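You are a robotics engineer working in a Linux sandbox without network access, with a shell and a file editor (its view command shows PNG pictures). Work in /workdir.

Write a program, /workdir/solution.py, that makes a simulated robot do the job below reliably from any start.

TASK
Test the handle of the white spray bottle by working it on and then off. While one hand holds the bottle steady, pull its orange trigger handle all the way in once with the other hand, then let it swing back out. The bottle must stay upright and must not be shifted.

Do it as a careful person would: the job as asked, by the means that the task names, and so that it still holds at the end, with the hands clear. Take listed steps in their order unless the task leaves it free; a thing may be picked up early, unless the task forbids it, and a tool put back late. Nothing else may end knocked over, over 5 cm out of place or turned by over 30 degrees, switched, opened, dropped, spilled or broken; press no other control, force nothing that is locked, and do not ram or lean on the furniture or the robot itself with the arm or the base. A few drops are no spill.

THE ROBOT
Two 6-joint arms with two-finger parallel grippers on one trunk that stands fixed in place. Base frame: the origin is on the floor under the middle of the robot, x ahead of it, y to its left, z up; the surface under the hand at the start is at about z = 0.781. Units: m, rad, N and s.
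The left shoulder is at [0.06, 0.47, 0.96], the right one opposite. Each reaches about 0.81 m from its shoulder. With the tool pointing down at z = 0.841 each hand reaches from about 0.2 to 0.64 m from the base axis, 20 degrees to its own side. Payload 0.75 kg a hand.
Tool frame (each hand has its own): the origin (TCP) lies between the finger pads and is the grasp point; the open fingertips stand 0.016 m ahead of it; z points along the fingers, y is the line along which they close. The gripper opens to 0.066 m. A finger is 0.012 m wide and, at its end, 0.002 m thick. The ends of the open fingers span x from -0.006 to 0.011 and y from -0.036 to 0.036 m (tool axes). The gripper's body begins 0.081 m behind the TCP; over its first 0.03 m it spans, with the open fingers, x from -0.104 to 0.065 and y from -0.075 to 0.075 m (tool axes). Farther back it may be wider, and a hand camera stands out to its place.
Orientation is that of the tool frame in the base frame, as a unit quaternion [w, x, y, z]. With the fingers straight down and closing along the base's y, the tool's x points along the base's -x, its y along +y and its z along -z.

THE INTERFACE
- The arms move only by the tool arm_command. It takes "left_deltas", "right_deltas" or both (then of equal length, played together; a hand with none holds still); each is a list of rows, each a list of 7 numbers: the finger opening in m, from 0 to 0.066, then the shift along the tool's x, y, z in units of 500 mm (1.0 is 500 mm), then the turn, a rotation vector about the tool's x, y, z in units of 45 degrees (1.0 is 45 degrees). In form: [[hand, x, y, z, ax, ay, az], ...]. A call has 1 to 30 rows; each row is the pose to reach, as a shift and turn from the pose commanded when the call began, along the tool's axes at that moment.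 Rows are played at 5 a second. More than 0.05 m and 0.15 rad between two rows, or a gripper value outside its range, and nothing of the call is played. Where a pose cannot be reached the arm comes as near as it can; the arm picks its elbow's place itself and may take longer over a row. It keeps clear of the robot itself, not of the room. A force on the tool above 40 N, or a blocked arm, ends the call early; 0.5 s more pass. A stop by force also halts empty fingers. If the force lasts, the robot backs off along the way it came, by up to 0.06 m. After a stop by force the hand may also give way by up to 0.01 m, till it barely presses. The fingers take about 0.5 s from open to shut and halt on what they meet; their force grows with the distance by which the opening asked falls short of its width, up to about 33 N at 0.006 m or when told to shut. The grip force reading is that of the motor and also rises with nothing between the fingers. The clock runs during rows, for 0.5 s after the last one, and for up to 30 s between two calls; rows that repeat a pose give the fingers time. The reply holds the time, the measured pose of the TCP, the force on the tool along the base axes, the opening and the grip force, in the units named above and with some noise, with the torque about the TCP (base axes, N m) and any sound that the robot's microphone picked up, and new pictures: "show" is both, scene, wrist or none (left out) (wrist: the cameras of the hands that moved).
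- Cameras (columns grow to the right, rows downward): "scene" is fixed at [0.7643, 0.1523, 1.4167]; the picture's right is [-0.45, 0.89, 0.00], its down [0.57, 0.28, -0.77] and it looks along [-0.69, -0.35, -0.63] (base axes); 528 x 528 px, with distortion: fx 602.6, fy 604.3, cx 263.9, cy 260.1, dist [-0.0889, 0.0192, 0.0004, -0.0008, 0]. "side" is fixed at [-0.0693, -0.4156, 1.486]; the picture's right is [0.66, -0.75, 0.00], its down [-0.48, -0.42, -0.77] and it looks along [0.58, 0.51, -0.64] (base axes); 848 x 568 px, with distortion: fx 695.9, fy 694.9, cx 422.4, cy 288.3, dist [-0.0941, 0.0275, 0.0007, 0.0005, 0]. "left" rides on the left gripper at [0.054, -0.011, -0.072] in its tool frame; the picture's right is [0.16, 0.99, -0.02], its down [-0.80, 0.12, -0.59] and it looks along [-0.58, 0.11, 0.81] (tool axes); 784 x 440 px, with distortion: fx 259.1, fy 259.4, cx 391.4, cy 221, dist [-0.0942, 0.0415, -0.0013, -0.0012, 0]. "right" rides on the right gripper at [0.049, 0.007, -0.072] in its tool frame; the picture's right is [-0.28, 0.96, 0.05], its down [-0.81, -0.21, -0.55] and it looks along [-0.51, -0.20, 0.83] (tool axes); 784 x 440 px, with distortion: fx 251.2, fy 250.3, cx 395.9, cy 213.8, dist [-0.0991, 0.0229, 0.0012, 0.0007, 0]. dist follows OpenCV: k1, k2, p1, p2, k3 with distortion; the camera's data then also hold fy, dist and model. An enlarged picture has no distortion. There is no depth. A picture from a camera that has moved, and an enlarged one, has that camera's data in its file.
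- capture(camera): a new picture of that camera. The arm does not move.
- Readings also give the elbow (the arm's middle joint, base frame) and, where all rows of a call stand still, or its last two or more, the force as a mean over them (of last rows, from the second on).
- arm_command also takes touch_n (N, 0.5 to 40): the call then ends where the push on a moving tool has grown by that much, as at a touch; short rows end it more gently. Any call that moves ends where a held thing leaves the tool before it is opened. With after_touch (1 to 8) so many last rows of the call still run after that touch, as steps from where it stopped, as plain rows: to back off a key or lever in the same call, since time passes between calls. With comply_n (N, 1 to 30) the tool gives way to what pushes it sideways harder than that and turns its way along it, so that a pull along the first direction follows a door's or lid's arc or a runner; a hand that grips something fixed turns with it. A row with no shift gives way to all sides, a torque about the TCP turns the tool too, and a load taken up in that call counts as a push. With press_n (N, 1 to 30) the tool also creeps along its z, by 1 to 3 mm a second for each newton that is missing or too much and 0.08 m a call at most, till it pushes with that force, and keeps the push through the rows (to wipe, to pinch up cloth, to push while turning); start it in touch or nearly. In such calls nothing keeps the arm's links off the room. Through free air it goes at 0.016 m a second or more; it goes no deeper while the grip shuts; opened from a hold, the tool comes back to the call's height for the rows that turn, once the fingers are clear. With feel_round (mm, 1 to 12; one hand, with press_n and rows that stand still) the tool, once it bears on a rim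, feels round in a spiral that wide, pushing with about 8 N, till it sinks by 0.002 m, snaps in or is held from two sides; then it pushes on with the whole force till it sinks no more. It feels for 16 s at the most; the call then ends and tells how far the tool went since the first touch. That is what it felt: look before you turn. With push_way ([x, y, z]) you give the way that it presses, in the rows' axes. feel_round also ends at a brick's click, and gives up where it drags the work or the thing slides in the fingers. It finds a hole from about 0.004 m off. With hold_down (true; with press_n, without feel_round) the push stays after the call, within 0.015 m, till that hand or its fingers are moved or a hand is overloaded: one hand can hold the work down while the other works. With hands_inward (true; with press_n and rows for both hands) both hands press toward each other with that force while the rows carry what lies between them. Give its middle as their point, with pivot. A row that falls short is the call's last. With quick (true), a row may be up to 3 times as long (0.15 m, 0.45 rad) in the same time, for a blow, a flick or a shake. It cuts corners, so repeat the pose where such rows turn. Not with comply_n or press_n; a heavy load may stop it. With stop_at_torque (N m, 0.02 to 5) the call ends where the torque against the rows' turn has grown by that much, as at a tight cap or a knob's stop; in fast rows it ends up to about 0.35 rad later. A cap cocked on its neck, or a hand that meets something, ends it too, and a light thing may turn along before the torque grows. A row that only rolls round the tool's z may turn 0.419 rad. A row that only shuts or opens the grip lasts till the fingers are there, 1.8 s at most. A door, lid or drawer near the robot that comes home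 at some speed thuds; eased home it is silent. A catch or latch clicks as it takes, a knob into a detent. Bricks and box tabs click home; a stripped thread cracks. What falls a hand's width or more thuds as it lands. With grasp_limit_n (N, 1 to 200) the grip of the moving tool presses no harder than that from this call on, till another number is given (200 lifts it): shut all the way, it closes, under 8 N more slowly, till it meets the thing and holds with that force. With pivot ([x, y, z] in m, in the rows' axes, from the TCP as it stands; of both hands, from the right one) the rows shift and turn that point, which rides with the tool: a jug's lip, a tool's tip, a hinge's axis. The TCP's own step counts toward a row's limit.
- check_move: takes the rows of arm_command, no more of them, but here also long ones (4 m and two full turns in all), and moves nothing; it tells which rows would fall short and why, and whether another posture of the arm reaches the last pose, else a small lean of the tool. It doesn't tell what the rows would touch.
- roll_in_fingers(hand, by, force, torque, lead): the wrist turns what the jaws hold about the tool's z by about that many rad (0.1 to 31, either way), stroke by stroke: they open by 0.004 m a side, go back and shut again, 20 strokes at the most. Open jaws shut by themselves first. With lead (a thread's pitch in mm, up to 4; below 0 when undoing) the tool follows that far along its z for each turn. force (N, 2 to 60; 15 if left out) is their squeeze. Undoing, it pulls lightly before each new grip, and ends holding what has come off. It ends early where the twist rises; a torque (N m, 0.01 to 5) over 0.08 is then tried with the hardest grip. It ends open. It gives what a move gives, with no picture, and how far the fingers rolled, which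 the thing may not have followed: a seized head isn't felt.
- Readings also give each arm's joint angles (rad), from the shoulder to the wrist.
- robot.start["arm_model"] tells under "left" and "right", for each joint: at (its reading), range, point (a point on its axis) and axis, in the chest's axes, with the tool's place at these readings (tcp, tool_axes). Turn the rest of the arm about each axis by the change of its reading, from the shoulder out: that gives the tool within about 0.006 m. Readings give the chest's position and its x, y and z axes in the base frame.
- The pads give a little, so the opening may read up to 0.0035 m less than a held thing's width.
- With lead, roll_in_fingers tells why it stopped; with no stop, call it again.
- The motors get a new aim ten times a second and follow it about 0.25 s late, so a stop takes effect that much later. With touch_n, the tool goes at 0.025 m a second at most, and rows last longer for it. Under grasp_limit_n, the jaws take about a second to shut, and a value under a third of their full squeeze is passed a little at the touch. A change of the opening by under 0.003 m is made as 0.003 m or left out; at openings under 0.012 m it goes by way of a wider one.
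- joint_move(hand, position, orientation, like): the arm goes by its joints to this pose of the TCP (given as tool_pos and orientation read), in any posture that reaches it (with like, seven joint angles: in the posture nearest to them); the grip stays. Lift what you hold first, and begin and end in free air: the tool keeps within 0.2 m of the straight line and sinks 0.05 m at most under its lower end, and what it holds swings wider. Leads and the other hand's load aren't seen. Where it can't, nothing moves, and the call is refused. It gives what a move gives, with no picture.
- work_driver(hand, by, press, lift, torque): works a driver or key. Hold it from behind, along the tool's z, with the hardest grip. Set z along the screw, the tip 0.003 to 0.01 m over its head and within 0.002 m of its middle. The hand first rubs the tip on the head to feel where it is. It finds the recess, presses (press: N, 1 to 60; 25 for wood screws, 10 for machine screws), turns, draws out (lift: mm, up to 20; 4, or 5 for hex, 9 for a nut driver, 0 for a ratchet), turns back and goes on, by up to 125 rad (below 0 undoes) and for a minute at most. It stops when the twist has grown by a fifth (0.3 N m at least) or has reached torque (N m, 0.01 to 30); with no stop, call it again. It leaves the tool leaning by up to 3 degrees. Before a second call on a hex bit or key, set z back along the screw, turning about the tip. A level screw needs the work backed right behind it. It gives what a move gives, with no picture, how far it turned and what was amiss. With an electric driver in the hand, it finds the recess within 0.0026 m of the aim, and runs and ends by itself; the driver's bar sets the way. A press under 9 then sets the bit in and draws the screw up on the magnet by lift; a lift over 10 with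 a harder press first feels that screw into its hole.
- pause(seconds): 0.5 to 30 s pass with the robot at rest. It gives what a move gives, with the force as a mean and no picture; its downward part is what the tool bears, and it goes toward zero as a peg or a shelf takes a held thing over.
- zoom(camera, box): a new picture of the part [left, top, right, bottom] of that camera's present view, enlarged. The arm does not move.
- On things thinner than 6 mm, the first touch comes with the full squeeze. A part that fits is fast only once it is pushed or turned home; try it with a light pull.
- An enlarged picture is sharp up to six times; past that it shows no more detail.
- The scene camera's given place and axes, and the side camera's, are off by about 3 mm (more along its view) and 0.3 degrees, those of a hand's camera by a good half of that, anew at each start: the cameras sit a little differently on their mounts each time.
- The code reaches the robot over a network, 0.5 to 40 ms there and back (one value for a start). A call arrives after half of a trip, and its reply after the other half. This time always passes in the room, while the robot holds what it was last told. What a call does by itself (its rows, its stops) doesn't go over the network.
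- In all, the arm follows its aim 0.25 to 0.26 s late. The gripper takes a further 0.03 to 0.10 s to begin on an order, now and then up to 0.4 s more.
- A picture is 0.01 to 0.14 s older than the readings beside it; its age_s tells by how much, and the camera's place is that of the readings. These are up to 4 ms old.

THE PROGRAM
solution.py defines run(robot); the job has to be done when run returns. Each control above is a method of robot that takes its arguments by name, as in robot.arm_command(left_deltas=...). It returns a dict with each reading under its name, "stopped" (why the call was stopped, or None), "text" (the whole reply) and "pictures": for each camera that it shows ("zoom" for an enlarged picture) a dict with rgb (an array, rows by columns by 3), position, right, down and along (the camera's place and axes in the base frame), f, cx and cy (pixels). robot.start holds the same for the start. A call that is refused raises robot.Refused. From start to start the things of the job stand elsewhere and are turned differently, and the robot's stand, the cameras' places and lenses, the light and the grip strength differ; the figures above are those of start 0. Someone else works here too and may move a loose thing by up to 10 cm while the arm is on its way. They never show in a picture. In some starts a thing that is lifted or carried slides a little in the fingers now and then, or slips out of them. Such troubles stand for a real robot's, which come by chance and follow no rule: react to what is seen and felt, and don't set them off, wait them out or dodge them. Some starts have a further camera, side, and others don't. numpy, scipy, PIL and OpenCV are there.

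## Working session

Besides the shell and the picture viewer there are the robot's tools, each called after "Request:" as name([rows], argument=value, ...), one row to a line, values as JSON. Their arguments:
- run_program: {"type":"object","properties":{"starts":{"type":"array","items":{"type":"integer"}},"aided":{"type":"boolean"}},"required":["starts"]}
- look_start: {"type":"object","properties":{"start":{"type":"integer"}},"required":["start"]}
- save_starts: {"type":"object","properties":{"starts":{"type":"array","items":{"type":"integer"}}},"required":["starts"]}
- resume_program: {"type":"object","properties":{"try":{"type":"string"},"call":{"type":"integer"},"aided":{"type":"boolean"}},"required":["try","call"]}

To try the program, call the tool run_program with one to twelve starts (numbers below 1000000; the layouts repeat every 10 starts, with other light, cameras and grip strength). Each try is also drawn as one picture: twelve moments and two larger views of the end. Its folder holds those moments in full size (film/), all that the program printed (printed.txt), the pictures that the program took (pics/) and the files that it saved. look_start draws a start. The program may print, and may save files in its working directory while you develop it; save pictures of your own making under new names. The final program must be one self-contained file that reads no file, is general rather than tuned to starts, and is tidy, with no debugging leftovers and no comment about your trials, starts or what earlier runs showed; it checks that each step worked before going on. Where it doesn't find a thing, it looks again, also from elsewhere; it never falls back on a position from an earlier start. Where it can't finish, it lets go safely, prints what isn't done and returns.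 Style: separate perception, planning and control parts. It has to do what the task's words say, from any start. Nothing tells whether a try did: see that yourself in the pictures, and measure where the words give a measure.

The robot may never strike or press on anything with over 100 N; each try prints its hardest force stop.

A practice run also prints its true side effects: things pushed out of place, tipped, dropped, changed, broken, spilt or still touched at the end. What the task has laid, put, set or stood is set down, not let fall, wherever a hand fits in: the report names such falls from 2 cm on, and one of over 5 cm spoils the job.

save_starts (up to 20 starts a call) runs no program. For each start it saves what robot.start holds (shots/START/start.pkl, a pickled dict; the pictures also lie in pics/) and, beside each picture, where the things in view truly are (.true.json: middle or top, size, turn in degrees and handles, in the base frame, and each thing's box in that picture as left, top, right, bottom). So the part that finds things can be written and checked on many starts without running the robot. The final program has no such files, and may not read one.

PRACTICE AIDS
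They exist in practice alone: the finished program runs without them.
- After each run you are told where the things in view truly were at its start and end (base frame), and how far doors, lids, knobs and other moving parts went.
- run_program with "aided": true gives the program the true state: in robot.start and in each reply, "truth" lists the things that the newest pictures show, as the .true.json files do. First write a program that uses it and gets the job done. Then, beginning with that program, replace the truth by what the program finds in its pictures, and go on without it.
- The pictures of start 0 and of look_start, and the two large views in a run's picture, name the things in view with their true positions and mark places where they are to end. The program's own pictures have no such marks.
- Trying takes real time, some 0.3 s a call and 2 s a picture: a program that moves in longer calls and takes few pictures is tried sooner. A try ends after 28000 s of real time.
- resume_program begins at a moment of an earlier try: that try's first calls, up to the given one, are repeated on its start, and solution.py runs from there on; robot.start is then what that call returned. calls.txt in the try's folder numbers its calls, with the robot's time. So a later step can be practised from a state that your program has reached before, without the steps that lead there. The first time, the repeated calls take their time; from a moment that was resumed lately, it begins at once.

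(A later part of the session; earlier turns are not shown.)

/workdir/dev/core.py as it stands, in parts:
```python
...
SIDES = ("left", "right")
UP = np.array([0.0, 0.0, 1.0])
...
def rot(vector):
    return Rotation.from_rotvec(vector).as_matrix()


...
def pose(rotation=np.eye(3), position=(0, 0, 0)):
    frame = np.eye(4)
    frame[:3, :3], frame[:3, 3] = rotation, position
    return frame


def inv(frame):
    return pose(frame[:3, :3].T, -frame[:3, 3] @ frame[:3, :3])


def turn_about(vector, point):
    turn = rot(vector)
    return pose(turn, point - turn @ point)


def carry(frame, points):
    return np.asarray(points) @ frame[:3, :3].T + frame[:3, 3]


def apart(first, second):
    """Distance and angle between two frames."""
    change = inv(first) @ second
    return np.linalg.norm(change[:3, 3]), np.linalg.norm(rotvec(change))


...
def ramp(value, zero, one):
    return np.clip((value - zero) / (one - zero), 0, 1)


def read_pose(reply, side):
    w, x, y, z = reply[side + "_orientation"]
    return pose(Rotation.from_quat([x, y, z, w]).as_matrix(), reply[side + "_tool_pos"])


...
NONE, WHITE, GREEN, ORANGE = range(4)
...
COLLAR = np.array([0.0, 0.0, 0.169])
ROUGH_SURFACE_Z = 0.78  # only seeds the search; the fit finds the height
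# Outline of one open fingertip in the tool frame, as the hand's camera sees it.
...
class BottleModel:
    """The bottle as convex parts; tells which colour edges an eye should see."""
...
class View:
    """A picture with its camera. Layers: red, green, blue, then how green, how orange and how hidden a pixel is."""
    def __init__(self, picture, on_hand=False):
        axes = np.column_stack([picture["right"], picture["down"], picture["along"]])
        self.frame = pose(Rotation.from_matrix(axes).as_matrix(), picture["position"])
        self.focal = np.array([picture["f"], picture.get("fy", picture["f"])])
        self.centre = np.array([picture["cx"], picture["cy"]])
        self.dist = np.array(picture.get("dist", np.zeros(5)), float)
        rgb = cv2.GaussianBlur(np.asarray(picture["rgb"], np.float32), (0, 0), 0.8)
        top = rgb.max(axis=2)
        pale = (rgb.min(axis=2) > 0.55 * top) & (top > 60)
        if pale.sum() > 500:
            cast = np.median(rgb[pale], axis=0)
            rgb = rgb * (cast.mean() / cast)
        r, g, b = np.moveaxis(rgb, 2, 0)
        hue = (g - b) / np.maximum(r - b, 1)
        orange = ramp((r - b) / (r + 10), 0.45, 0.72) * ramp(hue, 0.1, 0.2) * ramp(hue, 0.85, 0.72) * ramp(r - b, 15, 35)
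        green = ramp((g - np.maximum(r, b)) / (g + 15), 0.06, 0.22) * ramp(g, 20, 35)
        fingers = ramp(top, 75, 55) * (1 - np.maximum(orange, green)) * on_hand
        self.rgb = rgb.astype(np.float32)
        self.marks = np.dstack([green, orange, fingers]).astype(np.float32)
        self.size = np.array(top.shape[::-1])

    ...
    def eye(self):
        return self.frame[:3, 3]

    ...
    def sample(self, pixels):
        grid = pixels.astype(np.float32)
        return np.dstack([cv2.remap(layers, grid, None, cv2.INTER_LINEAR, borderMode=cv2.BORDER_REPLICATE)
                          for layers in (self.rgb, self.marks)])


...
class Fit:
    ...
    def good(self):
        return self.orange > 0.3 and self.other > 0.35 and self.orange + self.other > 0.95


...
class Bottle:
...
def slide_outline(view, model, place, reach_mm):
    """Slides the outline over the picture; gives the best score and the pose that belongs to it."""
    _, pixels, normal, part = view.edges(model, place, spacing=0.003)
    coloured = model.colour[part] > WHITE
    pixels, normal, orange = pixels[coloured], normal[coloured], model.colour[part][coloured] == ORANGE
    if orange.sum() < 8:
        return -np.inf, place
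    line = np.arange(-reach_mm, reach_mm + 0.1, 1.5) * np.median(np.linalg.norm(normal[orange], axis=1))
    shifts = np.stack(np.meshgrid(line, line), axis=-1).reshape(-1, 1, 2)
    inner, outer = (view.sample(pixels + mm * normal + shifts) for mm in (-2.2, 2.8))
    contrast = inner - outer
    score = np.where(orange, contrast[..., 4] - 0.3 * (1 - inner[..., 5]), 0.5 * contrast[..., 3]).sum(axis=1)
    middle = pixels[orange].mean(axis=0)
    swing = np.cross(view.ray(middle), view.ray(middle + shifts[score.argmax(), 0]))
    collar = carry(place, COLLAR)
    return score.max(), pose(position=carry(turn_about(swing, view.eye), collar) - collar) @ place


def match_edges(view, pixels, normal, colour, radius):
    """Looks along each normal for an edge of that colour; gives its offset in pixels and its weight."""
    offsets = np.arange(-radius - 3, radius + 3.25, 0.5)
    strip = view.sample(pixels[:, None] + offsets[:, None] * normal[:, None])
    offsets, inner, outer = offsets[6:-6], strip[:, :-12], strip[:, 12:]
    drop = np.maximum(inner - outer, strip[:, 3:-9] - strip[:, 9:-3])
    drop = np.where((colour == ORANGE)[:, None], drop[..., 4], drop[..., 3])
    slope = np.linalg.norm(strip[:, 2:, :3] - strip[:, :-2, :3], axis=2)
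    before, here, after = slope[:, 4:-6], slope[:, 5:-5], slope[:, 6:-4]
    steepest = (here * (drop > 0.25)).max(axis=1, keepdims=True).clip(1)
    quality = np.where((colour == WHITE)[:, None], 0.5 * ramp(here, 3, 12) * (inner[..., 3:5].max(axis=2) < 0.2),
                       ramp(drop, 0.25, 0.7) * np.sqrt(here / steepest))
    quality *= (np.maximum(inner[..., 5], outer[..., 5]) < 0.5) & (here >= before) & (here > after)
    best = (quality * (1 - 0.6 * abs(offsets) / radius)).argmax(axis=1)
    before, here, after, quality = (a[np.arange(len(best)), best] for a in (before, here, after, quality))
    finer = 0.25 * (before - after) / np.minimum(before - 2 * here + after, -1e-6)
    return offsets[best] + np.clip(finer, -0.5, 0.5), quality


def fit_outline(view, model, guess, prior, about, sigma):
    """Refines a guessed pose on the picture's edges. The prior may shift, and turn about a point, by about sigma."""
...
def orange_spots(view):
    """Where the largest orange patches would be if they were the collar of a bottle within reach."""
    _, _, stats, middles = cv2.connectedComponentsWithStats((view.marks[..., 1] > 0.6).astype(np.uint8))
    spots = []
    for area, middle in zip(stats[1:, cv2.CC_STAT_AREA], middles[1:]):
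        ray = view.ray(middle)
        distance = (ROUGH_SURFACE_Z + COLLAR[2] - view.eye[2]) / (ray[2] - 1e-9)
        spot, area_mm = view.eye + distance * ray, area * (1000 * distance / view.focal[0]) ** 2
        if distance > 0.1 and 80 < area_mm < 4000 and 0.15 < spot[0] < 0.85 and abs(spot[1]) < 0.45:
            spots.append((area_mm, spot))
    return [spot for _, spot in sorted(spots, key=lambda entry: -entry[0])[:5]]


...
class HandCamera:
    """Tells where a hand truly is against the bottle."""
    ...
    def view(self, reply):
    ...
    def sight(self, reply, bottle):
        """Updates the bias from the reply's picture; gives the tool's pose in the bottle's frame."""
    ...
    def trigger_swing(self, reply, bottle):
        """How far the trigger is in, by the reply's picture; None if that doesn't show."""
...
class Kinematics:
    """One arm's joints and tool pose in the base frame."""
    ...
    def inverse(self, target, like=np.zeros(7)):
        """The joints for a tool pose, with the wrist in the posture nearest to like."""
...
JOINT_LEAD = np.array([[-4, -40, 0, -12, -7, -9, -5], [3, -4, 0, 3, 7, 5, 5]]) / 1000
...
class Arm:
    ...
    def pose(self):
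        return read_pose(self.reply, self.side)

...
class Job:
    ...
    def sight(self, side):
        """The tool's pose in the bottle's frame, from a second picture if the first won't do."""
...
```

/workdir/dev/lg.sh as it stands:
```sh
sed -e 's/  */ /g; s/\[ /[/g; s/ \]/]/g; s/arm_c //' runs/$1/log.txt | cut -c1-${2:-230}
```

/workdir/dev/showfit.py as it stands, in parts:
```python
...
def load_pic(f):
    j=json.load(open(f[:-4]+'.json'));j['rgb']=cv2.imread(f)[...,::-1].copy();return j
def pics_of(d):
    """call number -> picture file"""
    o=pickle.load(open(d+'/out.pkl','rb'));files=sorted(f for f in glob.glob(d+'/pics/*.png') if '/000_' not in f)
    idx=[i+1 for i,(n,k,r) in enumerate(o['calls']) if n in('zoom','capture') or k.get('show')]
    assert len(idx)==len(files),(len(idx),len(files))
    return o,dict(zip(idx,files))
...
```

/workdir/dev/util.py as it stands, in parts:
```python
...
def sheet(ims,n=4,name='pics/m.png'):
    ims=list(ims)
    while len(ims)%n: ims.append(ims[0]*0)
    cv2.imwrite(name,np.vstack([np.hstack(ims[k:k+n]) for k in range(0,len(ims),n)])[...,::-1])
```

```bash
cd /workdir && cp dev/core.py dev/core_v1.py; cat > dev/fl.sh <<'E'
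sh dev/lg.sh $1 300 | grep ' fit' | sed -E 's/B\[[^]]*\] y[^ ]* t[0-9]* T[^ ]* //; s/ w6[56].. g0..//; s/ t[0-9.]+ / /'
E
sh dev/fl.sh 007_start17; echo; sh dev/fl.sh 007_start15 | tail -12;  sh dev/fl.sh 007_start11 | tail -3
```

```text
16 l F[-14 2 5] fit 0.42 0.74 miss [10.5 -9.4 9.7] [1.2 2.6 -1.9] bias [3.1 -6.4 7.7] [1. 2.2 -1.1]
17 l F[3 -3 -2] fit 0.58 0.59 miss [1. -0.4 0.7] [0.1 0.3 0.3] bias [2.9 -7.1 7.8] [1.3 2. -1.1]
18 l F[5 -1 0] fit 0.67 0.60 miss [0.5 -0.2 -1.4] [0.2 0.1 0.2] bias [2.9 -7.2 7.5] [1.4 2.1 -1.1]
19 l F[7 -5 0] fit 0.43 0.64 miss [0.7 -0.3 -0.] [-0.1 0.1 -0.] bias [3.3 -7.2 7.5] [1.3 2. -1.]
20 l F[-4 0 1] fit 0.56 0.48 miss [5.3 -0. -0.6] [0.3 0. -0.3] bias [5.6 -7.4 6.9] [1.5 1.7 -1.3]
21 l F[-7 4 -2] fit 0.53 0.58 miss [8. -2.9 0.4] [0.6 0.5 -0.2] bias [5.4 -7.2 7.] [1.5 1.7 -1.]
22 l F[-1 0 0] fit 0.49 0.45
23 l F[-1 0 0] fit 0.52 0.45 miss [3.9 0.5 0.3] [-0.1 0.2 -0.3] bias [5.5 -7.3 6.8] [1.5 1.6 -1.3]
25 r F[3 4 4] fit 0.90 0.77 miss [-2.5 -1.5 -6.7] [0.4 -0.8 0.8] bias [-6.8 -1.7 -8.4] [0.6 -1. 0.9]
26 r F[1 0 -1] fit 0.77 0.70 miss [2.9 -1.1 -1.3] [0.2 -0.3 -0.6] bias [-5.3 -1.7 -8.9] [0.6 -1.5 0.5]
27 r F[4 5 0] fit 0.71 0.78 miss [1.4 -1.4 0.5] [-0.1 0. 0.2] bias [-5.1 -1.9 -8.7] [0.5 -1.7 0.5]
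28 r F[8 12 -3] fit 0.76 0.73 miss [4.2 0.3 1.] [-0.1 0.7 -0.4] bias [-5. -2. -8.6] [0.3 -1.6 0.4]
29 r F[-4 -9 -1] fit 0.76 0.75 miss [5. -1.8 -0.4] [0.4 0.3 -0.3] bias [-4.9 -2.5 -8.4] [0.2 -1.5 0.3]
30 r F[6 11 -1] fit 0.77 0.79 miss [0.8 1. 0.] [0.1 0.2 0.1] bias [-4.8 -2.3 -8.7] [0.2 -1.6 0.3]
31 r F[6 12 -1] fit 0.84 0.73 miss [4.2 0.1 0.9] [0. 0.3 -0.] bias [-4.7 -2.2 -8.6] [0.2 -1.5 0.3]
32 r F[2 4 -2] fit 0.84 0.70 miss [3.7 -0.2 1.] [0.2 0.1 -0.] bias [-5. -2.2 -8.8] [0.3 -1.5 0.2]
33 r F[1 2 -2] fit 0.84 0.81 miss [3.1 -1.6 0.1] [0.2 0.5 0.3] bias [-5.1 -2.4 -8.6] [0.2 -1.4 0.3]
34 r F[3 4 0] fit 0.81 0.79 miss [2. -0.5 0.4] [0. 0. -0.2] bias [-5. -2.2 -8.5] [0.2 -1.4 0.2]
35 r F[-3 -5 1] fit 0.90 0.79 miss [-2.2 -1.2 0.1] [0.2 0. -0.2] bias [-5. -2.2 -8.3] [0.2 -1.5 0.2]
37 r w48.0 g29.4 F[0 2 0] ['heard: click'] fit 0.62 0.95 miss [-0.8 7.4 -0.6] [0.1 0.1 1.3] bias [-4.2 -1.5 -7.6] [0.2 -1.5 0.8] SWING 16.8
38 r w63.9 g0.2 F[8 14 -2] fit 0.90 0.78 miss [-0.3 -1.6 1.6] [0.4 0.1 0.1] bias [-5.4 -1.2 -6.8] [0.3 -1.5 0.3] SWING 0.6

21 l F[-3 3 1] fit 0.88 0.80 miss [0.5 -1.1 -0.2] [-0. -0.2 0.1] bias [-11.4 -22.8 -12.9] [2.2 -3.3 2.3]
23 r F[-6 -1 4] fit 0.89 0.80 miss [1.5 -16.8 -0.7] [3.4 -0.3 3.5] bias [-3.7 -18.3 -2.2] [3.7 -1.1 3.3]
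24 r F[1 1 -2] fit 0.89 0.71 miss [3.4 -0.4 -1.3] [0.4 0.5 0.1] bias [-1.9 -18.9 -2.4] [3.8 -1. 3.6]
25 r F[3 2 -2] fit 0.81 0.63 miss [2.1 -0.4 -0.5] [0.1 0.5 0.2] bias [-1.9 -19.1 -3.3] [3.8 -0.8 3.6]
26 r F[2 1 0] fit 0.78 0.65 miss [0.4 -0.2 -0.2] [0.3 0.1 0.1] bias [-1.9 -19.4 -3.4] [3.9 -0.7 3.5]
27 r F[1 2 0] fit 0.79 0.64 miss [0.1 -0.2 -0.3] [-0.2 -0.2 -0.1] bias [-1.5 -19.6 -3.7] [4.1 -1.1 3.5]
28 r F[-2 0 -2] fit 0.76 0.77 miss [3.3 1.4 0.8] [-0.6 0.4 0.3] bias [-2. -20.1 -3.4] [3.9 -1.2 3.5]
29 r F[11 9 -3] fit 0.74 0.77 miss [3.6 -0.4 0.9] [-0.2 0.2 -0.] bias [-1.7 -20.1 -3.3] [3.8 -1.2 3.4]
30 r F[-4 -4 -1] fit 0.73 0.75 miss [2.6 1.4 0.] [-0.2 0.6 0.1] bias [-2.1 -20. -3.4] [3.8 -1.1 3.3]
31 r F[-1 1 1] fit 0.73 0.77 miss [-0.4 -0.8 0.] [0. -0.1 -0.2] bias [-1.7 -20.2 -3.5] [3.9 -1.1 3.4]
33 r w45.6 g32.5 F[0 -3 -1] ['heard: click'] fit 0.70 0.72 miss [0.8 -7.6 0.] [-0.7 -0. -1.3] bias [-1.4 -19.5 -3.6] [3.6 -1.4 3.7] SWING 18.0
34 r F[-8 -4 0] fit 0.74 0.74 miss [2.2 2.1 0.9] [-0.5 0.2 -0.5] bias [-1.5 -19.2 -3.3] [3.7 -1.2 2.8] SWING 0.0
27 l F[1 -2 0] fit 0.64 0.74 miss [-0.9 1. -0.4] [0.1 0.2 0.3] bias [-5. -14.1 -0.6] [2.1 -2. -0.3]
29 l w47.2 g20.3 F[-5 12 -1] ['heard: click'] fit 0.49 0.79 miss [0.7 -6.8 -0.5] [0.6 0.7 -0.5] bias [-4.6 -14.1 0.1] [2.7 -1.8 -0.2] SWING 18.0
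30 l F[8 -16 -3] fit 0.65 0.77 miss [5.7 1.9 1.2] [0.6 0.4 0.8] bias [-4.9 -13.2 -0.7] [2.6 -1.9 -0.3] SWING 0.5
```

```bash
cd /workdir && cat > dev/jl.py <<'E'
import sys,pickle
from util import *
def glides(d):
    o=pickle.load(open('runs/'+d+'/out.pkl','rb'));K={s:Kinematics(o['start'],s) for s in SIDES}
    cmd={s:read_pose(o['start'],s) for s in SIDES};last={s:o['start'] for s in SIDES}
    for i,(n,k,r) in enumerate(o['calls']):
        if n=='joint_move':
            w,x,y,z=k['orientation'];cmd[k['hand']]=pose(Rotation.from_quat([x,y,z,w]).as_matrix(),k['position']);last[k['hand']]=r
        if n=='arm_command':
            s='left' if 'left_deltas' in k else 'right';like=np.array(r[s+'_joint angles'])
            P=[cmd[s]@pose(rot(np.array(w[4:])*np.pi/4),np.array(w[1:4])*.5) for w in k[s+'_deltas']]
            A=np.array([K[s].inverse(p,like) for p in [cmd[s]]+P]);cmd[s]=P[-1]
            q0=K[s].inverse(read_pose(last[s],s),like);q1=K[s].inverse(read_pose(r,s),like);last[s]=r
            yield i+1,s,A,q0,q1,k
if __name__=='__main__':
    np.set_printoptions(precision=0)
    for n,s,A,q0,q1,k in glides(sys.argv[1]):
        if len(A)>4 and n>15:
            goal=A[-1]-JOINT_LEAD.mean(0);J=[0,1,3,5]
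            print(n,s[0],len(A)-1,'want',(goal-q0)[J]*1e3,'lead',(A[-2]-goal)[J]*1e3,'err',(q1-goal)[J]*1e3)
E
python dev/jl.py 007_start17; echo; python dev/jl.py 007_start11
```

```text
17 l 11 want [  78.  128. -102.   42.] lead [  3.  -4. -12.   5.] err [ 1. -1. -0.  8.]
18 l 8 want [ 52.  64. -67.  37.] lead [  2.  -4. -12.   0.] err [-2. -2.  3. -1.]
19 l 9 want [ 60.  56. -89.  52.] lead [  3.  -3. -14.   1.] err [ 0. -1.  2.  2.]
20 l 8 want [  50.   60. -102.   45.] lead [  3.  -2. -15.  -0.] err [-1.  4. -2.  2.]
21 l 5 want [  4. -11.   3.   8.] lead [  4. -40.   3.  -1.] err [-1. 11.  4. -7.]
22 l 6 want [  0. -10.  -4.   5.] lead [ -0. -46. -14.   3.] err [-1.  9. -6.  1.]
24 l 6 want [ 0. -7.  4. -2.] lead [ -1. -22.  -4.  -2.] err [-0.  8. -4.  1.]
26 r 13 want [-126.  121. -138.  121.] lead [ -4.  -4. -12.   5.] err [ 1. -1.  4. -3.]
27 r 8 want [-52.  53. -87.  53.] lead [ -5.  -3. -15.   7.] err [-2. -3.  7.  4.]
28 r 7 want [-26.  39. -63.  22.] lead [ -4.  -2. -19.   4.] err [ 0.  8. -7.  2.]
29 r 5 want [ 1. -4.  2. -8.] lead [  3. -40.  -5.  -9.] err [  3.   6.   3. -10.]
30 r 5 want [-2. -4. -7.  7.] lead [ -4. -44. -15.   3.] err [ 1.  4. -8.  0.]
31 r 6 want [-22.  25. -38.  20.] lead [ -4.  -6. -11.   3.] err [0. 7. 1. 0.]
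32 r 5 want [-0. -7.  2. -1.] lead [ -1. -46.  -4.  -2.] err [-0.  8. -2. -1.]
33 r 5 want [-0. -8.  3.  2.] lead [ -1. -51.   3.  -2.] err [ 0.  2.  3. -3.]
34 r 5 want [ 1. -0. -5. -0.] lead [ -1. -22. -11.  -2.] err [-1.  1.  4.  0.]
35 r 6 want [-18.  25. -48.  17.] lead [ -4. -10. -14.   3.] err [-1. -5.  2. -1.]
37 r 13 want [  7.  21. -41.  -6.] lead [ -0. -22.  -4.  -2.] err [ 3. -1.  1.  0.]
38 r 11 want [-10. -20.  41.   6.] lead [ -0. -22.  -4.  -2.] err [-0.  0.  6. -1.]
40 r 22 want [ 237. -243.  360. -208.] lead [  1. -52.   1.  -3.] err [ 2. -3. -1. -2.]
42 l 6 want [ 1. -9.  7.  1.] lead [ -1. -22.  -4.  -2.] err [ 2.  9. -6. -1.]
43 l 24 want [-281. -231.  357. -229.] lead [ -4. -52.   1.  -9.] err [ 2. -7.  6. -1.]

17 r 12 want [107. 102. -32.  72.] lead [  3.  -4. -12.   5.] err [ 0.  4. -5.  2.]
18 r 9 want [ 61.  53. -51.  46.] lead [ 3. -6. -9.  4.] err [-2.  2.  2.  4.]
19 r 9 want [ 62.  50. -82.  37.] lead [  4.  -8. -10.   1.] err [1. 1. 4. 0.]
20 r 8 want [ 51.  56. -94.  36.] lead [  3.  -8. -12.   1.] err [ 4. -5.  4.  4.]
21 r 6 want [-4.  5. -4. -4.] lead [ -0. -22.  -4.  -2.] err [ 2. -5.  4.  3.]
23 l 12 want [-116.   92.  -76.   69.] lead [ -4.  -4. -12.   5.] err [-3.  2.  4.  5.]
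24 l 8 want [-53.  43. -72.  53.] lead [ -2.  -5. -15.   2.] err [-0. -1.  4.  1.]
25 l 7 want [-30.  34. -54.  28.] lead [ -2.  -4. -17.   2.] err [ 0.  3. -2. -4.]
26 l 6 want [-21.  26. -41.  18.] lead [ -2.  -6. -16.   4.] err [ 0. -3.  4.  3.]
27 l 6 want [-19.  29. -47.  10.] lead [ -2.  -4. -18.   2.] err [-1. -5.  5.  4.]
29 l 13 want [  7.  19. -37.  -9.] lead [ -0. -22.  -4.  -2.] err [ 3.  1. -3. -2.]
30 l 11 want [-10. -21.  41.  11.] lead [ -0. -22.  -4.  -2.] err [ 1. 11.  2. -0.]
32 l 22 want [ 235. -264.  313. -197.] lead [  3. -40.   3.  -9.] err [0. 5. 4. 1.]
34 r 6 want [-2.  6. -6. -5.] lead [ -0. -22.  -4.  -2.] err [ 1. -6.  7.  1.]
35 r 23 want [-293. -195.  283. -219.] lead [ -4. -40.   3.  -9.] err [-1.  8. -5. -6.]
```

```bash
cd /workdir && nproc && cat > dev/ev.py <<'E'
import sys,pickle,os
os.environ['OMP_NUM_THREADS']='1';os.environ['OPENBLAS_NUM_THREADS']='1'
from showfit import *
import core
from multiprocessing import Pool
cv2.setNumThreads(1)
def cases(pats):
    for d in sorted(sum([glob.glob('runs/'+a+'*') for a in pats],[])):
        o,P=pics_of(d);seen=set();cnt=0
        for rec in o['fits']:
            n=rec[0]
            if 'zoom' in P.get(n,'zoom') or n in seen or rec[6][0]>0.029: continue
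            seen.add(n);cnt+=1
            k=o['calls'][n-1][1];rows=k.get('left_deltas') or k['right_deltas']
            if cnt<=18: yield d[5:],n,P[n],rec,rows[-1][0]<0.06
def one(c):
    d,n,f,rec,shut=c;v=View(load_pic(f),on_hand=True);v.frame=rec[1];m=BottleModel(rec[7]);ref=rec[2];tcp=rec[5]
    first=rec[6][0]>0.01;rng=np.random.default_rng(n);out=[]
    ref=fit_outline(v,m,ref,ref,tcp,[.002]*3+[.01]*3).place
    for kind,sp,sr in [('ok',.009,.045) if first else ('ok',.0015,.008)]*(4 if first else 2)+[('neg',.04,.3) if first else ('neg',.012,.1)]*2:
        prior=pose(position=rng.normal(0,sp,3))@(turn_about(rng.normal(0,sr,3),tcp) if kind=='ok' else turn_about(rng.normal(0,sr)*UP*2,ref[:3,3]))@ref
        fit,ok=core.track(v,m,prior,tcp,not first) if hasattr(core,'track') else old(v,m,prior,tcp,not first)
        e=(carry(inv(fit.place),tcp)-carry(inv(ref),tcp))*1e3
        out.append((d,n,first,kind,np.linalg.norm(e),np.degrees(apart(fit.place,ref)[1]),fit.orange,fit.other,ok,shut))
    return out
def old(v,m,prior,tcp,tracking):
    reach_mm, shift, turn = (15, 0.004, 0.02) if tracking else (60, 0.012, 0.06)
    _, guess = slide_outline(v, m, prior, reach_mm)
    fit = fit_outline(v, m, guess, prior, tcp, [shift] * 3 + [turn] * 3);tool=pose(position=tcp)
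    return fit,fit.good and not np.any(np.greater(apart(tool, prior @ inv(fit.place) @ tool), (4.5 * shift, 4.5 * turn)))
if __name__=='__main__':
    R=sum(Pool().map(one,list(cases(sys.argv[1:]))),[]);pickle.dump(R,open('dev/ev.pkl','wb'));np.set_printoptions(precision=2)
    for first in (True,False):
        tol=8 if first else 3
        A=[r for r in R if r[2]==first and r[3]=='ok'];e=np.array([r[4] for r in A])
        print('first' if first else 'track',len(A),'err pct50/90/99/max',np.percentile(e,[50,90,99,100]),'rejected',sum(not r[8] for r in A),'accepted-wrong',[(r[0],r[1],round(r[4],1)) for r in A if r[8] and r[4]>tol][:8])
        for nm,B in (('right',[r for r in A if r[4]<tol]),('wrong',[r for r in R if r[2]==first and r[4]>2*tol])):
            q=[0,2,10,50] if nm=='right' else [50,90,98,100]
            print('  ',nm,len(B),'orange',np.percentile([r[6] for r in B],q),'other',np.percentile([r[7] for r in B],q),'sum',np.percentile([r[6]+r[7] for r in B],q),'accepted',sum(r[8] for r in B))
E
time python dev/ev.py 005 006 007
```

```text
2
first 108 err pct50/90/99/max [0.86 2.43 4.03 5.14] rejected 0 accepted-wrong []
   right 108 orange [0.41 0.43 0.6  0.79] other [0.54 0.55 0.64 0.73] sum [1.13 1.15 1.3  1.51] accepted 108
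   wrong 43 orange [0.22 0.46 0.62 0.66] other [0.17 0.37 0.57 0.64] sum [0.39 0.76 1.19 1.31] accepted 0
track 292 err pct50/90/99/max [0.2  0.72 1.15 1.69] rejected 0 accepted-wrong []
   right 292 orange [0.42 0.46 0.51 0.73] other [0.43 0.55 0.61 0.71] sum [0.97 1.06 1.15 1.46] accepted 292
   wrong 109 orange [0.35 0.6  0.73 0.79] other [0.27 0.45 0.6  0.62] sum [0.64 0.97 1.13 1.36] accepted 11
real	1m4.642s
user	1m59.249s
sys	0m1.847s
```

```bash
cd /workdir && L=$(python -c "
import pickle
R=pickle.load(open('dev/ev.pkl','rb'));A={}
for r in R:
    if r[3]=='ok': A[(r[0],r[1])]=r[6]+r[7]
out=[];cnt={}
for k in sorted(A,key=A.get):
    cnt[k[0]]=cnt.get(k[0],0)+1
    if cnt[k[0]]<=2: out.append('%s:%d'%k)
print(*out[:6])"); python dev/showfit.py $L
```

```text
007_start17:23 0.52 0.45
007_start17:22 0.49 0.45
006_start1:81 0.49 0.59
007_start14:18 0.48 0.61
006_start1:38 0.47 0.59
007_start14:17 0.56 0.60
```

View /workdir/pics/m.png

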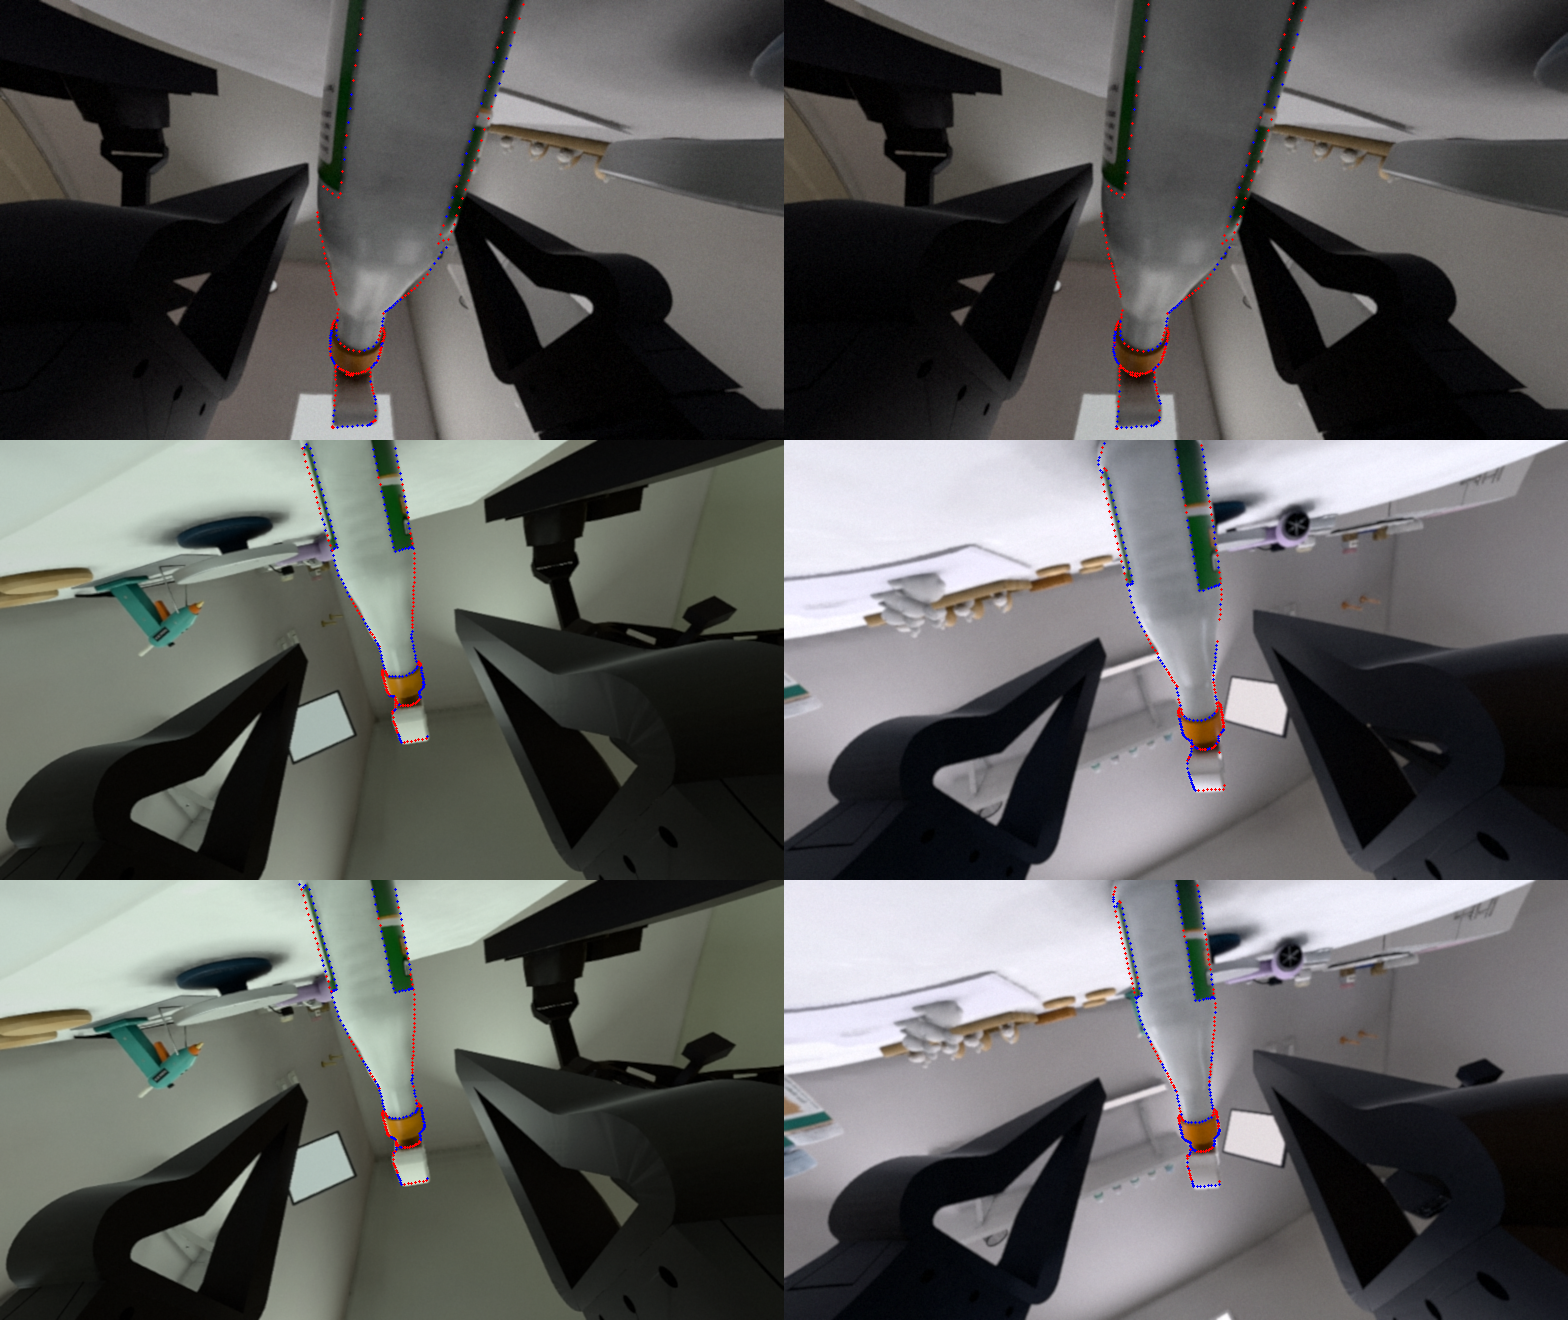

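```bash
cd /workdir && python - <<'E'
s=open('dev/core.py').read()
s=s.replace("""            cast = np.median(rgb[pale], axis=0)
            rgb = rgb * (cast.mean() / cast)
""","""            rgb = rgb * (PALE_LEVEL / np.median(rgb[pale], axis=0))
""")
s=s.replace("""ROUGH_SURFACE_Z = 0.78""","""PALE_LEVEL = 165  # pictures are scaled so that walls and table come out about this grey
ROUGH_SURFACE_Z = 0.78""")
s=s.replace("""    quality = np.where((colour == WHITE)[:, None], 0.5 * ramp(here, 3, 12) * (inner[..., 3:5].max(axis=2) < 0.2),
                       ramp(drop, 0.25, 0.7) * np.sqrt(here / steepest))
""","""    quality = np.where((colour == WHITE)[:, None], 0.5 * ramp(here, 3, 12) * (inner[..., 3:5].max(axis=2) < 0.35),
                       ramp(drop, 0.12, 0.6) * np.sqrt(here / steepest))
""").replace("(here * (drop > 0.25))","(here * (drop > 0.12))")
s=s.replace("ramp((r - b) / (r + 10), 0.45, 0.72) * ramp(hue, 0.1, 0.2)","ramp((r - b) / (r + 10), 0.2, 0.75) * ramp(hue, 0.1, 0.2)")
s=s.replace("""    inner, outer = (view.sample(pixels + mm * normal + shifts) for mm in (-2.2, 2.8))
""","""    inner, outer = (view.sample(pixels + mm * normal + shifts) ** 2 for mm in (-2.2, 2.8))
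""")
s=s.replace("(view.marks[..., 1] > 0.6)","(view.marks[..., 1] > 0.75)")
open('dev/core.py','w').write(s)
E
time python dev/ev.py 005 006 007
```

```text
first 108 err pct50/90/99/max [ 0.85  2.08  8.43 10.2 ] rejected 0 accepted-wrong [('007_start14', 16, np.float64(8.7)), ('007_start17', 16, np.float64(10.2))]
   right 106 orange [0.68 0.7  0.84 0.94] other [0.53 0.54 0.65 0.73] sum [1.41 1.44 1.53 1.67] accepted 106
   wrong 42 orange [0.25 0.47 0.72 0.76] other [0.2  0.42 0.6  0.65] sum [0.46 0.87 1.29 1.37] accepted 0
track 292 err pct50/90/99/max [0.19 0.71 1.53 1.92] rejected 0 accepted-wrong []
   right 292 orange [0.53 0.63 0.73 0.85] other [0.48 0.57 0.64 0.72] sum [1.19 1.25 1.38 1.57] accepted 292
   wrong 102 orange [0.37 0.74 0.81 0.85] other [0.28 0.46 0.55 0.64] sum [0.74 1.14 1.21 1.49] accepted 15
real	1m3.797s
user	1m58.643s
sys	0m1.644s
```

```bash
cd /workdir && sed -i 's/self.orange > 0.3 and self.other > 0.35 and self.orange + self.other > 0.95/self.orange > 0.4 and self.other > 0.33 and self.orange + self.other > 1.05/' dev/core.py && cat > dev/ev2.py <<'E'
import sys,pickle,os
os.environ['OMP_NUM_THREADS']='1';os.environ['OPENBLAS_NUM_THREADS']='1'
from showfit import *
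import core
from multiprocessing import Pool
cv2.setNumThreads(1)
def augment(rng,level):
    g=np.exp(rng.normal(0,.22*level))*np.exp(rng.normal(0,.05*level,3));b=abs(rng.normal(0,.8*level))+.01;nz=abs(rng.normal(0,4*level))
    return lambda im:np.clip(cv2.GaussianBlur(im.astype(np.float32),(0,0),b)*g+rng.normal(0,nz+1e-6,im.shape),0,255).astype(np.uint8)
def one(a):
    d,side,seed=a;o,P=pics_of(d);rng=np.random.default_rng(seed+hash(d[-2:].encode()[0])+len(side)+int(d.split('start')[1])*7);aug=augment(rng,1 if seed else 0)
    recs={r[0]:r for r in o['fits'] if side in P.get(r[0],'') and r[6][0]<0.029}
    if not recs: return None
    ns=sorted(recs);first=[n for n in ns if recs[n][6][0]>.01][-1];ns=[n for n in ns if n>=first]
    r0=recs[first];b=Bottle(r0[4],BottleModel(r0[7]));eye=HandCamera(side)
    def rep(r,f): p=load_pic(f);p['rgb']=aug(p['rgb']);return dict(r,pictures={side:p})
    eye.view(rep(o['start'],f'{d}/pics/000_{side}.png'));mount=eye.mount_error
    if seed: eye.bias=pose(rot(rng.normal(0,.02,3)),rng.normal(0,.005,3))
    out=[];shares=[];old=core.fit_outline
    def fo(*a):f=old(*a);shares.append(f.orange+f.other);return f
    core.fit_outline=fo
    for n in ns:
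        k=o['calls'][n-1][1];rows=k[side+'_deltas'];r=rep(o['calls'][n-1][2],P[n])
        try:
            seen=eye.sight(r,b);e=np.linalg.norm(seen[:3,3]-carry(inv(recs[n][2]),recs[n][5]))*1e3;out.append(f'{e:.0f}')
        except Trouble: out.append('X')
        if rows[0][0]!=rows[-1][0]: s=eye.trigger_swing(r,b);out.append('sw'+('None' if s is None else f'{np.degrees(s):.0f}'))
    core.fit_outline=old
    return ('' if mount is not None else 'NOMOUNT ')+' '.join(out)+f' ({min(shares):.2f})'
if __name__=='__main__':
    D=sorted(sum([glob.glob('runs/'+a+'*') for a in sys.argv[1:]],[]));S=(1,2,3)
    A=[(d,s,k) for d in D for s in SIDES for k in S];R=Pool().map(one,A)
    for i in range(0,len(A),len(S)):
        if R[i]: print(A[i][0][5:],A[i][1][0],' | '.join(R[i:i+len(S)]))
E
time python dev/ev2.py 006 007
```

```text
006_start0 l 0 0 0 0 0 0 1 sw17 0 sw0 (1.24) | 1 0 0 0 0 X X swNone 0 sw0 (0.67) | 2 1 0 0 0 0 1 sw16 0 sw0 (1.24)
006_start0 r 1 0 0 0 1 (1.14) | 1 0 0 0 0 (1.47) | 1 0 0 0 0 (1.36)
006_start1 r 1 0 0 (1.36) | 0 0 0 (1.36) | 1 1 1 (1.21)
006_start2 l X 2 1 1 1 1 (1.02) | 1 0 0 0 2 1 (1.33) | 0 0 0 0 2 2 (1.34)
006_start2 r 1 0 0 0 0 0 0 sw18 0 sw0 (1.26) | 1 0 0 0 0 0 0 sw18 0 sw0 (1.29) | 1 0 0 0 X 0 0 sw18 0 sw0 (1.10)
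006_start3 l 1 1 0 0 0 0 0 sw20 0 sw0 (1.33) | 3 2 1 1 0 0 1 sw20 0 sw0 (1.10) | 2 1 0 0 0 0 1 sw20 0 sw0 (1.31)
006_start3 r 1 0 0 0 1 (1.32) | 0 0 0 0 1 (1.46) | 0 1 0 0 0 (1.44)
006_start6 l 1 0 0 0 0 (1.52) | 1 1 1 0 1 (1.53) | 2 2 1 1 2 (1.29)
006_start6 r 1 1 1 0 0 0 0 0 sw18 0 sw0 (1.42) | 1 1 1 1 1 1 1 1 sw18 1 sw0 (1.33) | 0 0 0 0 0 0 0 0 sw19 0 sw0 (1.40)
007_start11 l 2 1 1 1 1 0 1 sw18 0 sw0 (1.22) | 3 1 1 0 0 0 0 sw18 0 sw0 (1.37) | 1 1 0 0 0 X X swNone 0 sw0 (0.96)
007_start11 r 3 2 1 0 1 (1.24) | 4 2 X 1 1 (1.01) | 4 2 1 1 1 (1.38)
007_start14 l 1 0 0 0 0 0 0 sw18 0 sw0 (1.47) | 1 0 1 0 0 0 0 sw18 0 sw0 (1.52) | 0 0 0 0 0 0 0 sw18 0 sw1 (1.54)
007_start14 r 1 1 1 1 2 2 (1.20) | 1 0 0 0 3 2 (1.26) | 15 11 7 1 1 0 (1.20)
007_start15 l 0 0 0 0 0 1 (1.44) | 1 1 0 1 1 1 (1.55) | 1 1 0 0 1 1 (1.46)
007_start15 r 1 0 0 1 0 0 0 0 0 0 sw18 0 sw0 (1.50) | 1 1 0 0 1 1 1 0 1 1 sw18 0 sw0 (1.29) | 0 0 0 0 1 0 0 0 0 0 sw18 0 sw0 (1.47)
007_start17 l 1 1 0 0 1 1 2 2 (1.21) | 2 1 0 0 1 1 2 2 (1.20) | 2 2 1 0 1 1 1 1 (1.07)
007_start17 r 3 1 1 0 0 0 0 0 0 0 0 0 sw18 0 sw0 (1.32) | 5 2 1 1 1 0 0 0 0 0 0 0 sw18 0 sw0 (1.18) | 2 2 1 0 0 0 0 0 0 0 0 1 sw17 0 sw0 (1.64)
007_start18 l 0 0 0 0 0 0 0 0 sw18 0 sw0 (1.50) | 0 0 0 0 0 0 0 0 sw18 0 sw0 (1.53) | 1 1 0 0 0 0 0 0 sw18 0 sw0 (1.44)
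007_start18 r 0 0 0 1 0 (1.26) | 0 0 0 0 0 (1.29) | 0 0 0 0 1 (1.42)
007_start19 l 1 1 0 0 0 0 1 sw17 0 sw0 (1.44) | 3 1 1 0 0 0 0 sw17 0 sw1 (1.25) | 1 0 0 0 0 0 1 sw17 0 sw0 (1.46)
007_start19 r 0 1 3 0 1 1 0 (1.33) | 0 0 1 0 0 0 0 (1.51) | 1 0 2 0 0 1 1 (1.35)
real	1m4.193s
user	1m57.071s
sys	0m1.382s
```

```bash
cd /workdir && cat > dev/t9.py <<'E'
from ev2 import *
ims=[]
for d,side,seed,n in (('runs/006_start0','left',2,48),('runs/007_start11','left',3,29),('runs/006_start2','right',3,27)):
    o,P=pics_of(d);rng=np.random.default_rng(seed+hash(d[-2:].encode()[0])+len(side)+int(d.split('start')[1])*7);aug=augment(rng,1)
    print([np.round(c.cell_contents,2).tolist() for c in aug.__closure__[:3]])
    p=load_pic(P[n]);p['rgb']=aug(p['rgb']);v=View(p,True);ims+=[np.clip(v.rgb,0,255).astype(np.uint8),(v.marks[...,[1,0,2]]*255).astype(np.uint8)]
sheet([cv2.resize(i,None,fx=.75,fy=.75) for i in ims],2)
E
python dev/t9.py
```

```text
[0.82, [0.66, 0.67, 0.71], 0.4]
[1.17, [0.74, 0.7, 0.69], 3.16]
[1.08, [0.67, 0.65, 0.66], 3.64]
```

View /workdir/pics/m.png

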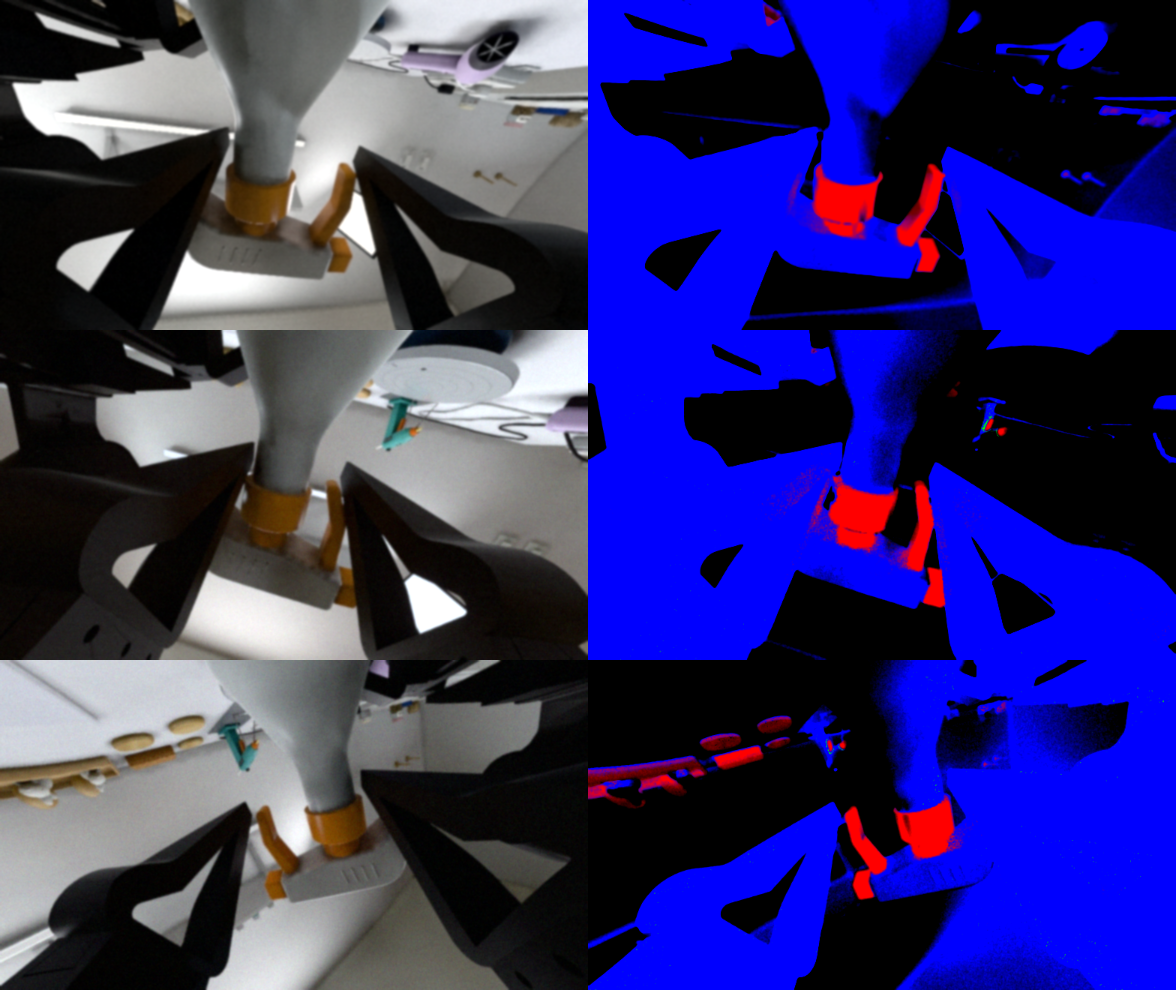

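```bash
cd /workdir && sed -i 's/fingers = ramp(top, 75, 55)/fingers = ramp(rgb.max(axis=2), 62, 42)/; s/& (top > 60)/\& (top > 0.35 * np.percentile(top, 90))/' dev/core.py && python dev/ev2.py 006 007 | sed -E 's/( [01])+ / /g' && python dev/ev.py 005 006 007 && cat dev/t3.py
```

```text
006_start0 l 3 sw16 sw1 (1.27) | 2 2 sw16 sw1 (1.29) | 3 2 sw16 sw1 (1.27)
006_start0 r (1.44) | (1.43) | (1.48)
006_start1 r (1.36) | (1.35) | (1.24)
006_start2 l X 2 (1.00) | 2 (1.36) | 2 (1.38)
006_start2 r sw18 sw0 (1.39) | sw18 sw0 (1.42) | sw18 sw0 (1.41)
006_start3 l 2 sw20 sw0 (1.35) | 3 2 sw19 sw0 (1.15) | sw19 sw0 (1.35)
006_start3 r (1.31) | (1.44) | (1.49)
006_start6 l (1.53) | (1.54) | 2 2 2 (1.30)
006_start6 r sw18 sw0 (1.44) | sw18 sw0 (1.27) | sw19 sw0 (1.43)
007_start11 l 2 sw18 sw0 (1.21) | 3 sw18 sw0 (1.37) | sw18 sw0 (1.34)
007_start11 r 3 2 (1.28) | 3 3 2 2 (1.25) | 2 (1.39)
007_start14 l sw18 sw0 (1.54) | sw18 sw0 (1.51) | sw17 sw0 (1.55)
007_start14 r 2 2 (1.19) | 3 2 (1.25) | 13 9 3 (1.17)
007_start15 l (1.48) | (1.61) | (1.43)
007_start15 r 2 sw18 sw0 (1.59) | sw18 sw0 (1.46) | sw18 sw0 (1.47)
007_start17 l 2 2 (1.22) | 2 (1.15) | 2 2 (1.11)
007_start17 r 3 sw18 sw0 (1.25) | 5 X sw18 sw0 (1.15) | 2 2 sw18 sw0 (1.65)
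007_start18 l sw18 sw0 (1.53) | sw18 sw0 (1.55) | sw18 sw0 (1.49)
007_start18 r (1.44) | (1.35) | (1.41)
007_start19 l sw17 sw0 (1.40) | 2 sw17 sw1 (1.27) | sw17 sw0 (1.45)
007_start19 r 3 (1.35) | (1.54) | 2 (1.41)
first 108 err pct50/90/99/max [ 0.93  2.11  5.04 11.78] rejected 0 accepted-wrong [('007_start17', 16, np.float64(11.8))]
   right 107 orange [0.69 0.71 0.83 0.93] other [0.54 0.55 0.66 0.74] sum [1.42 1.43 1.53 1.67] accepted 107
   wrong 41 orange [0.27 0.48 0.8  0.89] other [0.2  0.46 0.6  0.66] sum [0.48 0.89 1.38 1.48] accepted 0
track 292 err pct50/90/99/max [0.18 0.62 1.33 1.48] rejected 0 accepted-wrong []
   right 292 orange [0.6  0.64 0.74 0.85] other [0.58 0.61 0.64 0.72] sum [1.22 1.35 1.43 1.57] accepted 292
   wrong 94 orange [0.36 0.73 0.78 0.79] other [0.29 0.46 0.49 0.51] sum [0.71 1.14 1.2  1.22] accepted 10
import sys,pickle,json,glob,time;sys.path.insert(0,'dev')
from core import *
from util import *
for i in map(int,sys.argv[1:]):
    s=pickle.load(open(f'shots/{i}/start.pkl','rb'));P=true_place(shot_truth(i));m=BottleModel();o=f'{i} '
    for c,p in s['pictures'].items():
        t=time.time();v=View(p,c in SIDES);sp=orange_spots(v);g=upright_guesses(v,m,sp,21);f=fit_upright(v,m,g[:3],.07 if c in SIDES else .007)
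        if c not in SIDES or f:o+=f'| {c} {len(sp)} '+(err(g[0],P) if g else '-')+' > '+(err(f.place,P)+f' {f.orange:.2f} {f.other:.2f}' if f else '-')+f' {time.time()-t:.0f}s '
    K={a:Kinematics(s,a) for a in SIDES};t=time.time();h,p=plan_approaches(K,Bottle(P,m))
    print(o,'||',desc(h,P),desc(p,P),f'{hand_gap(h.grasp,p.grasp):.3f}')
```

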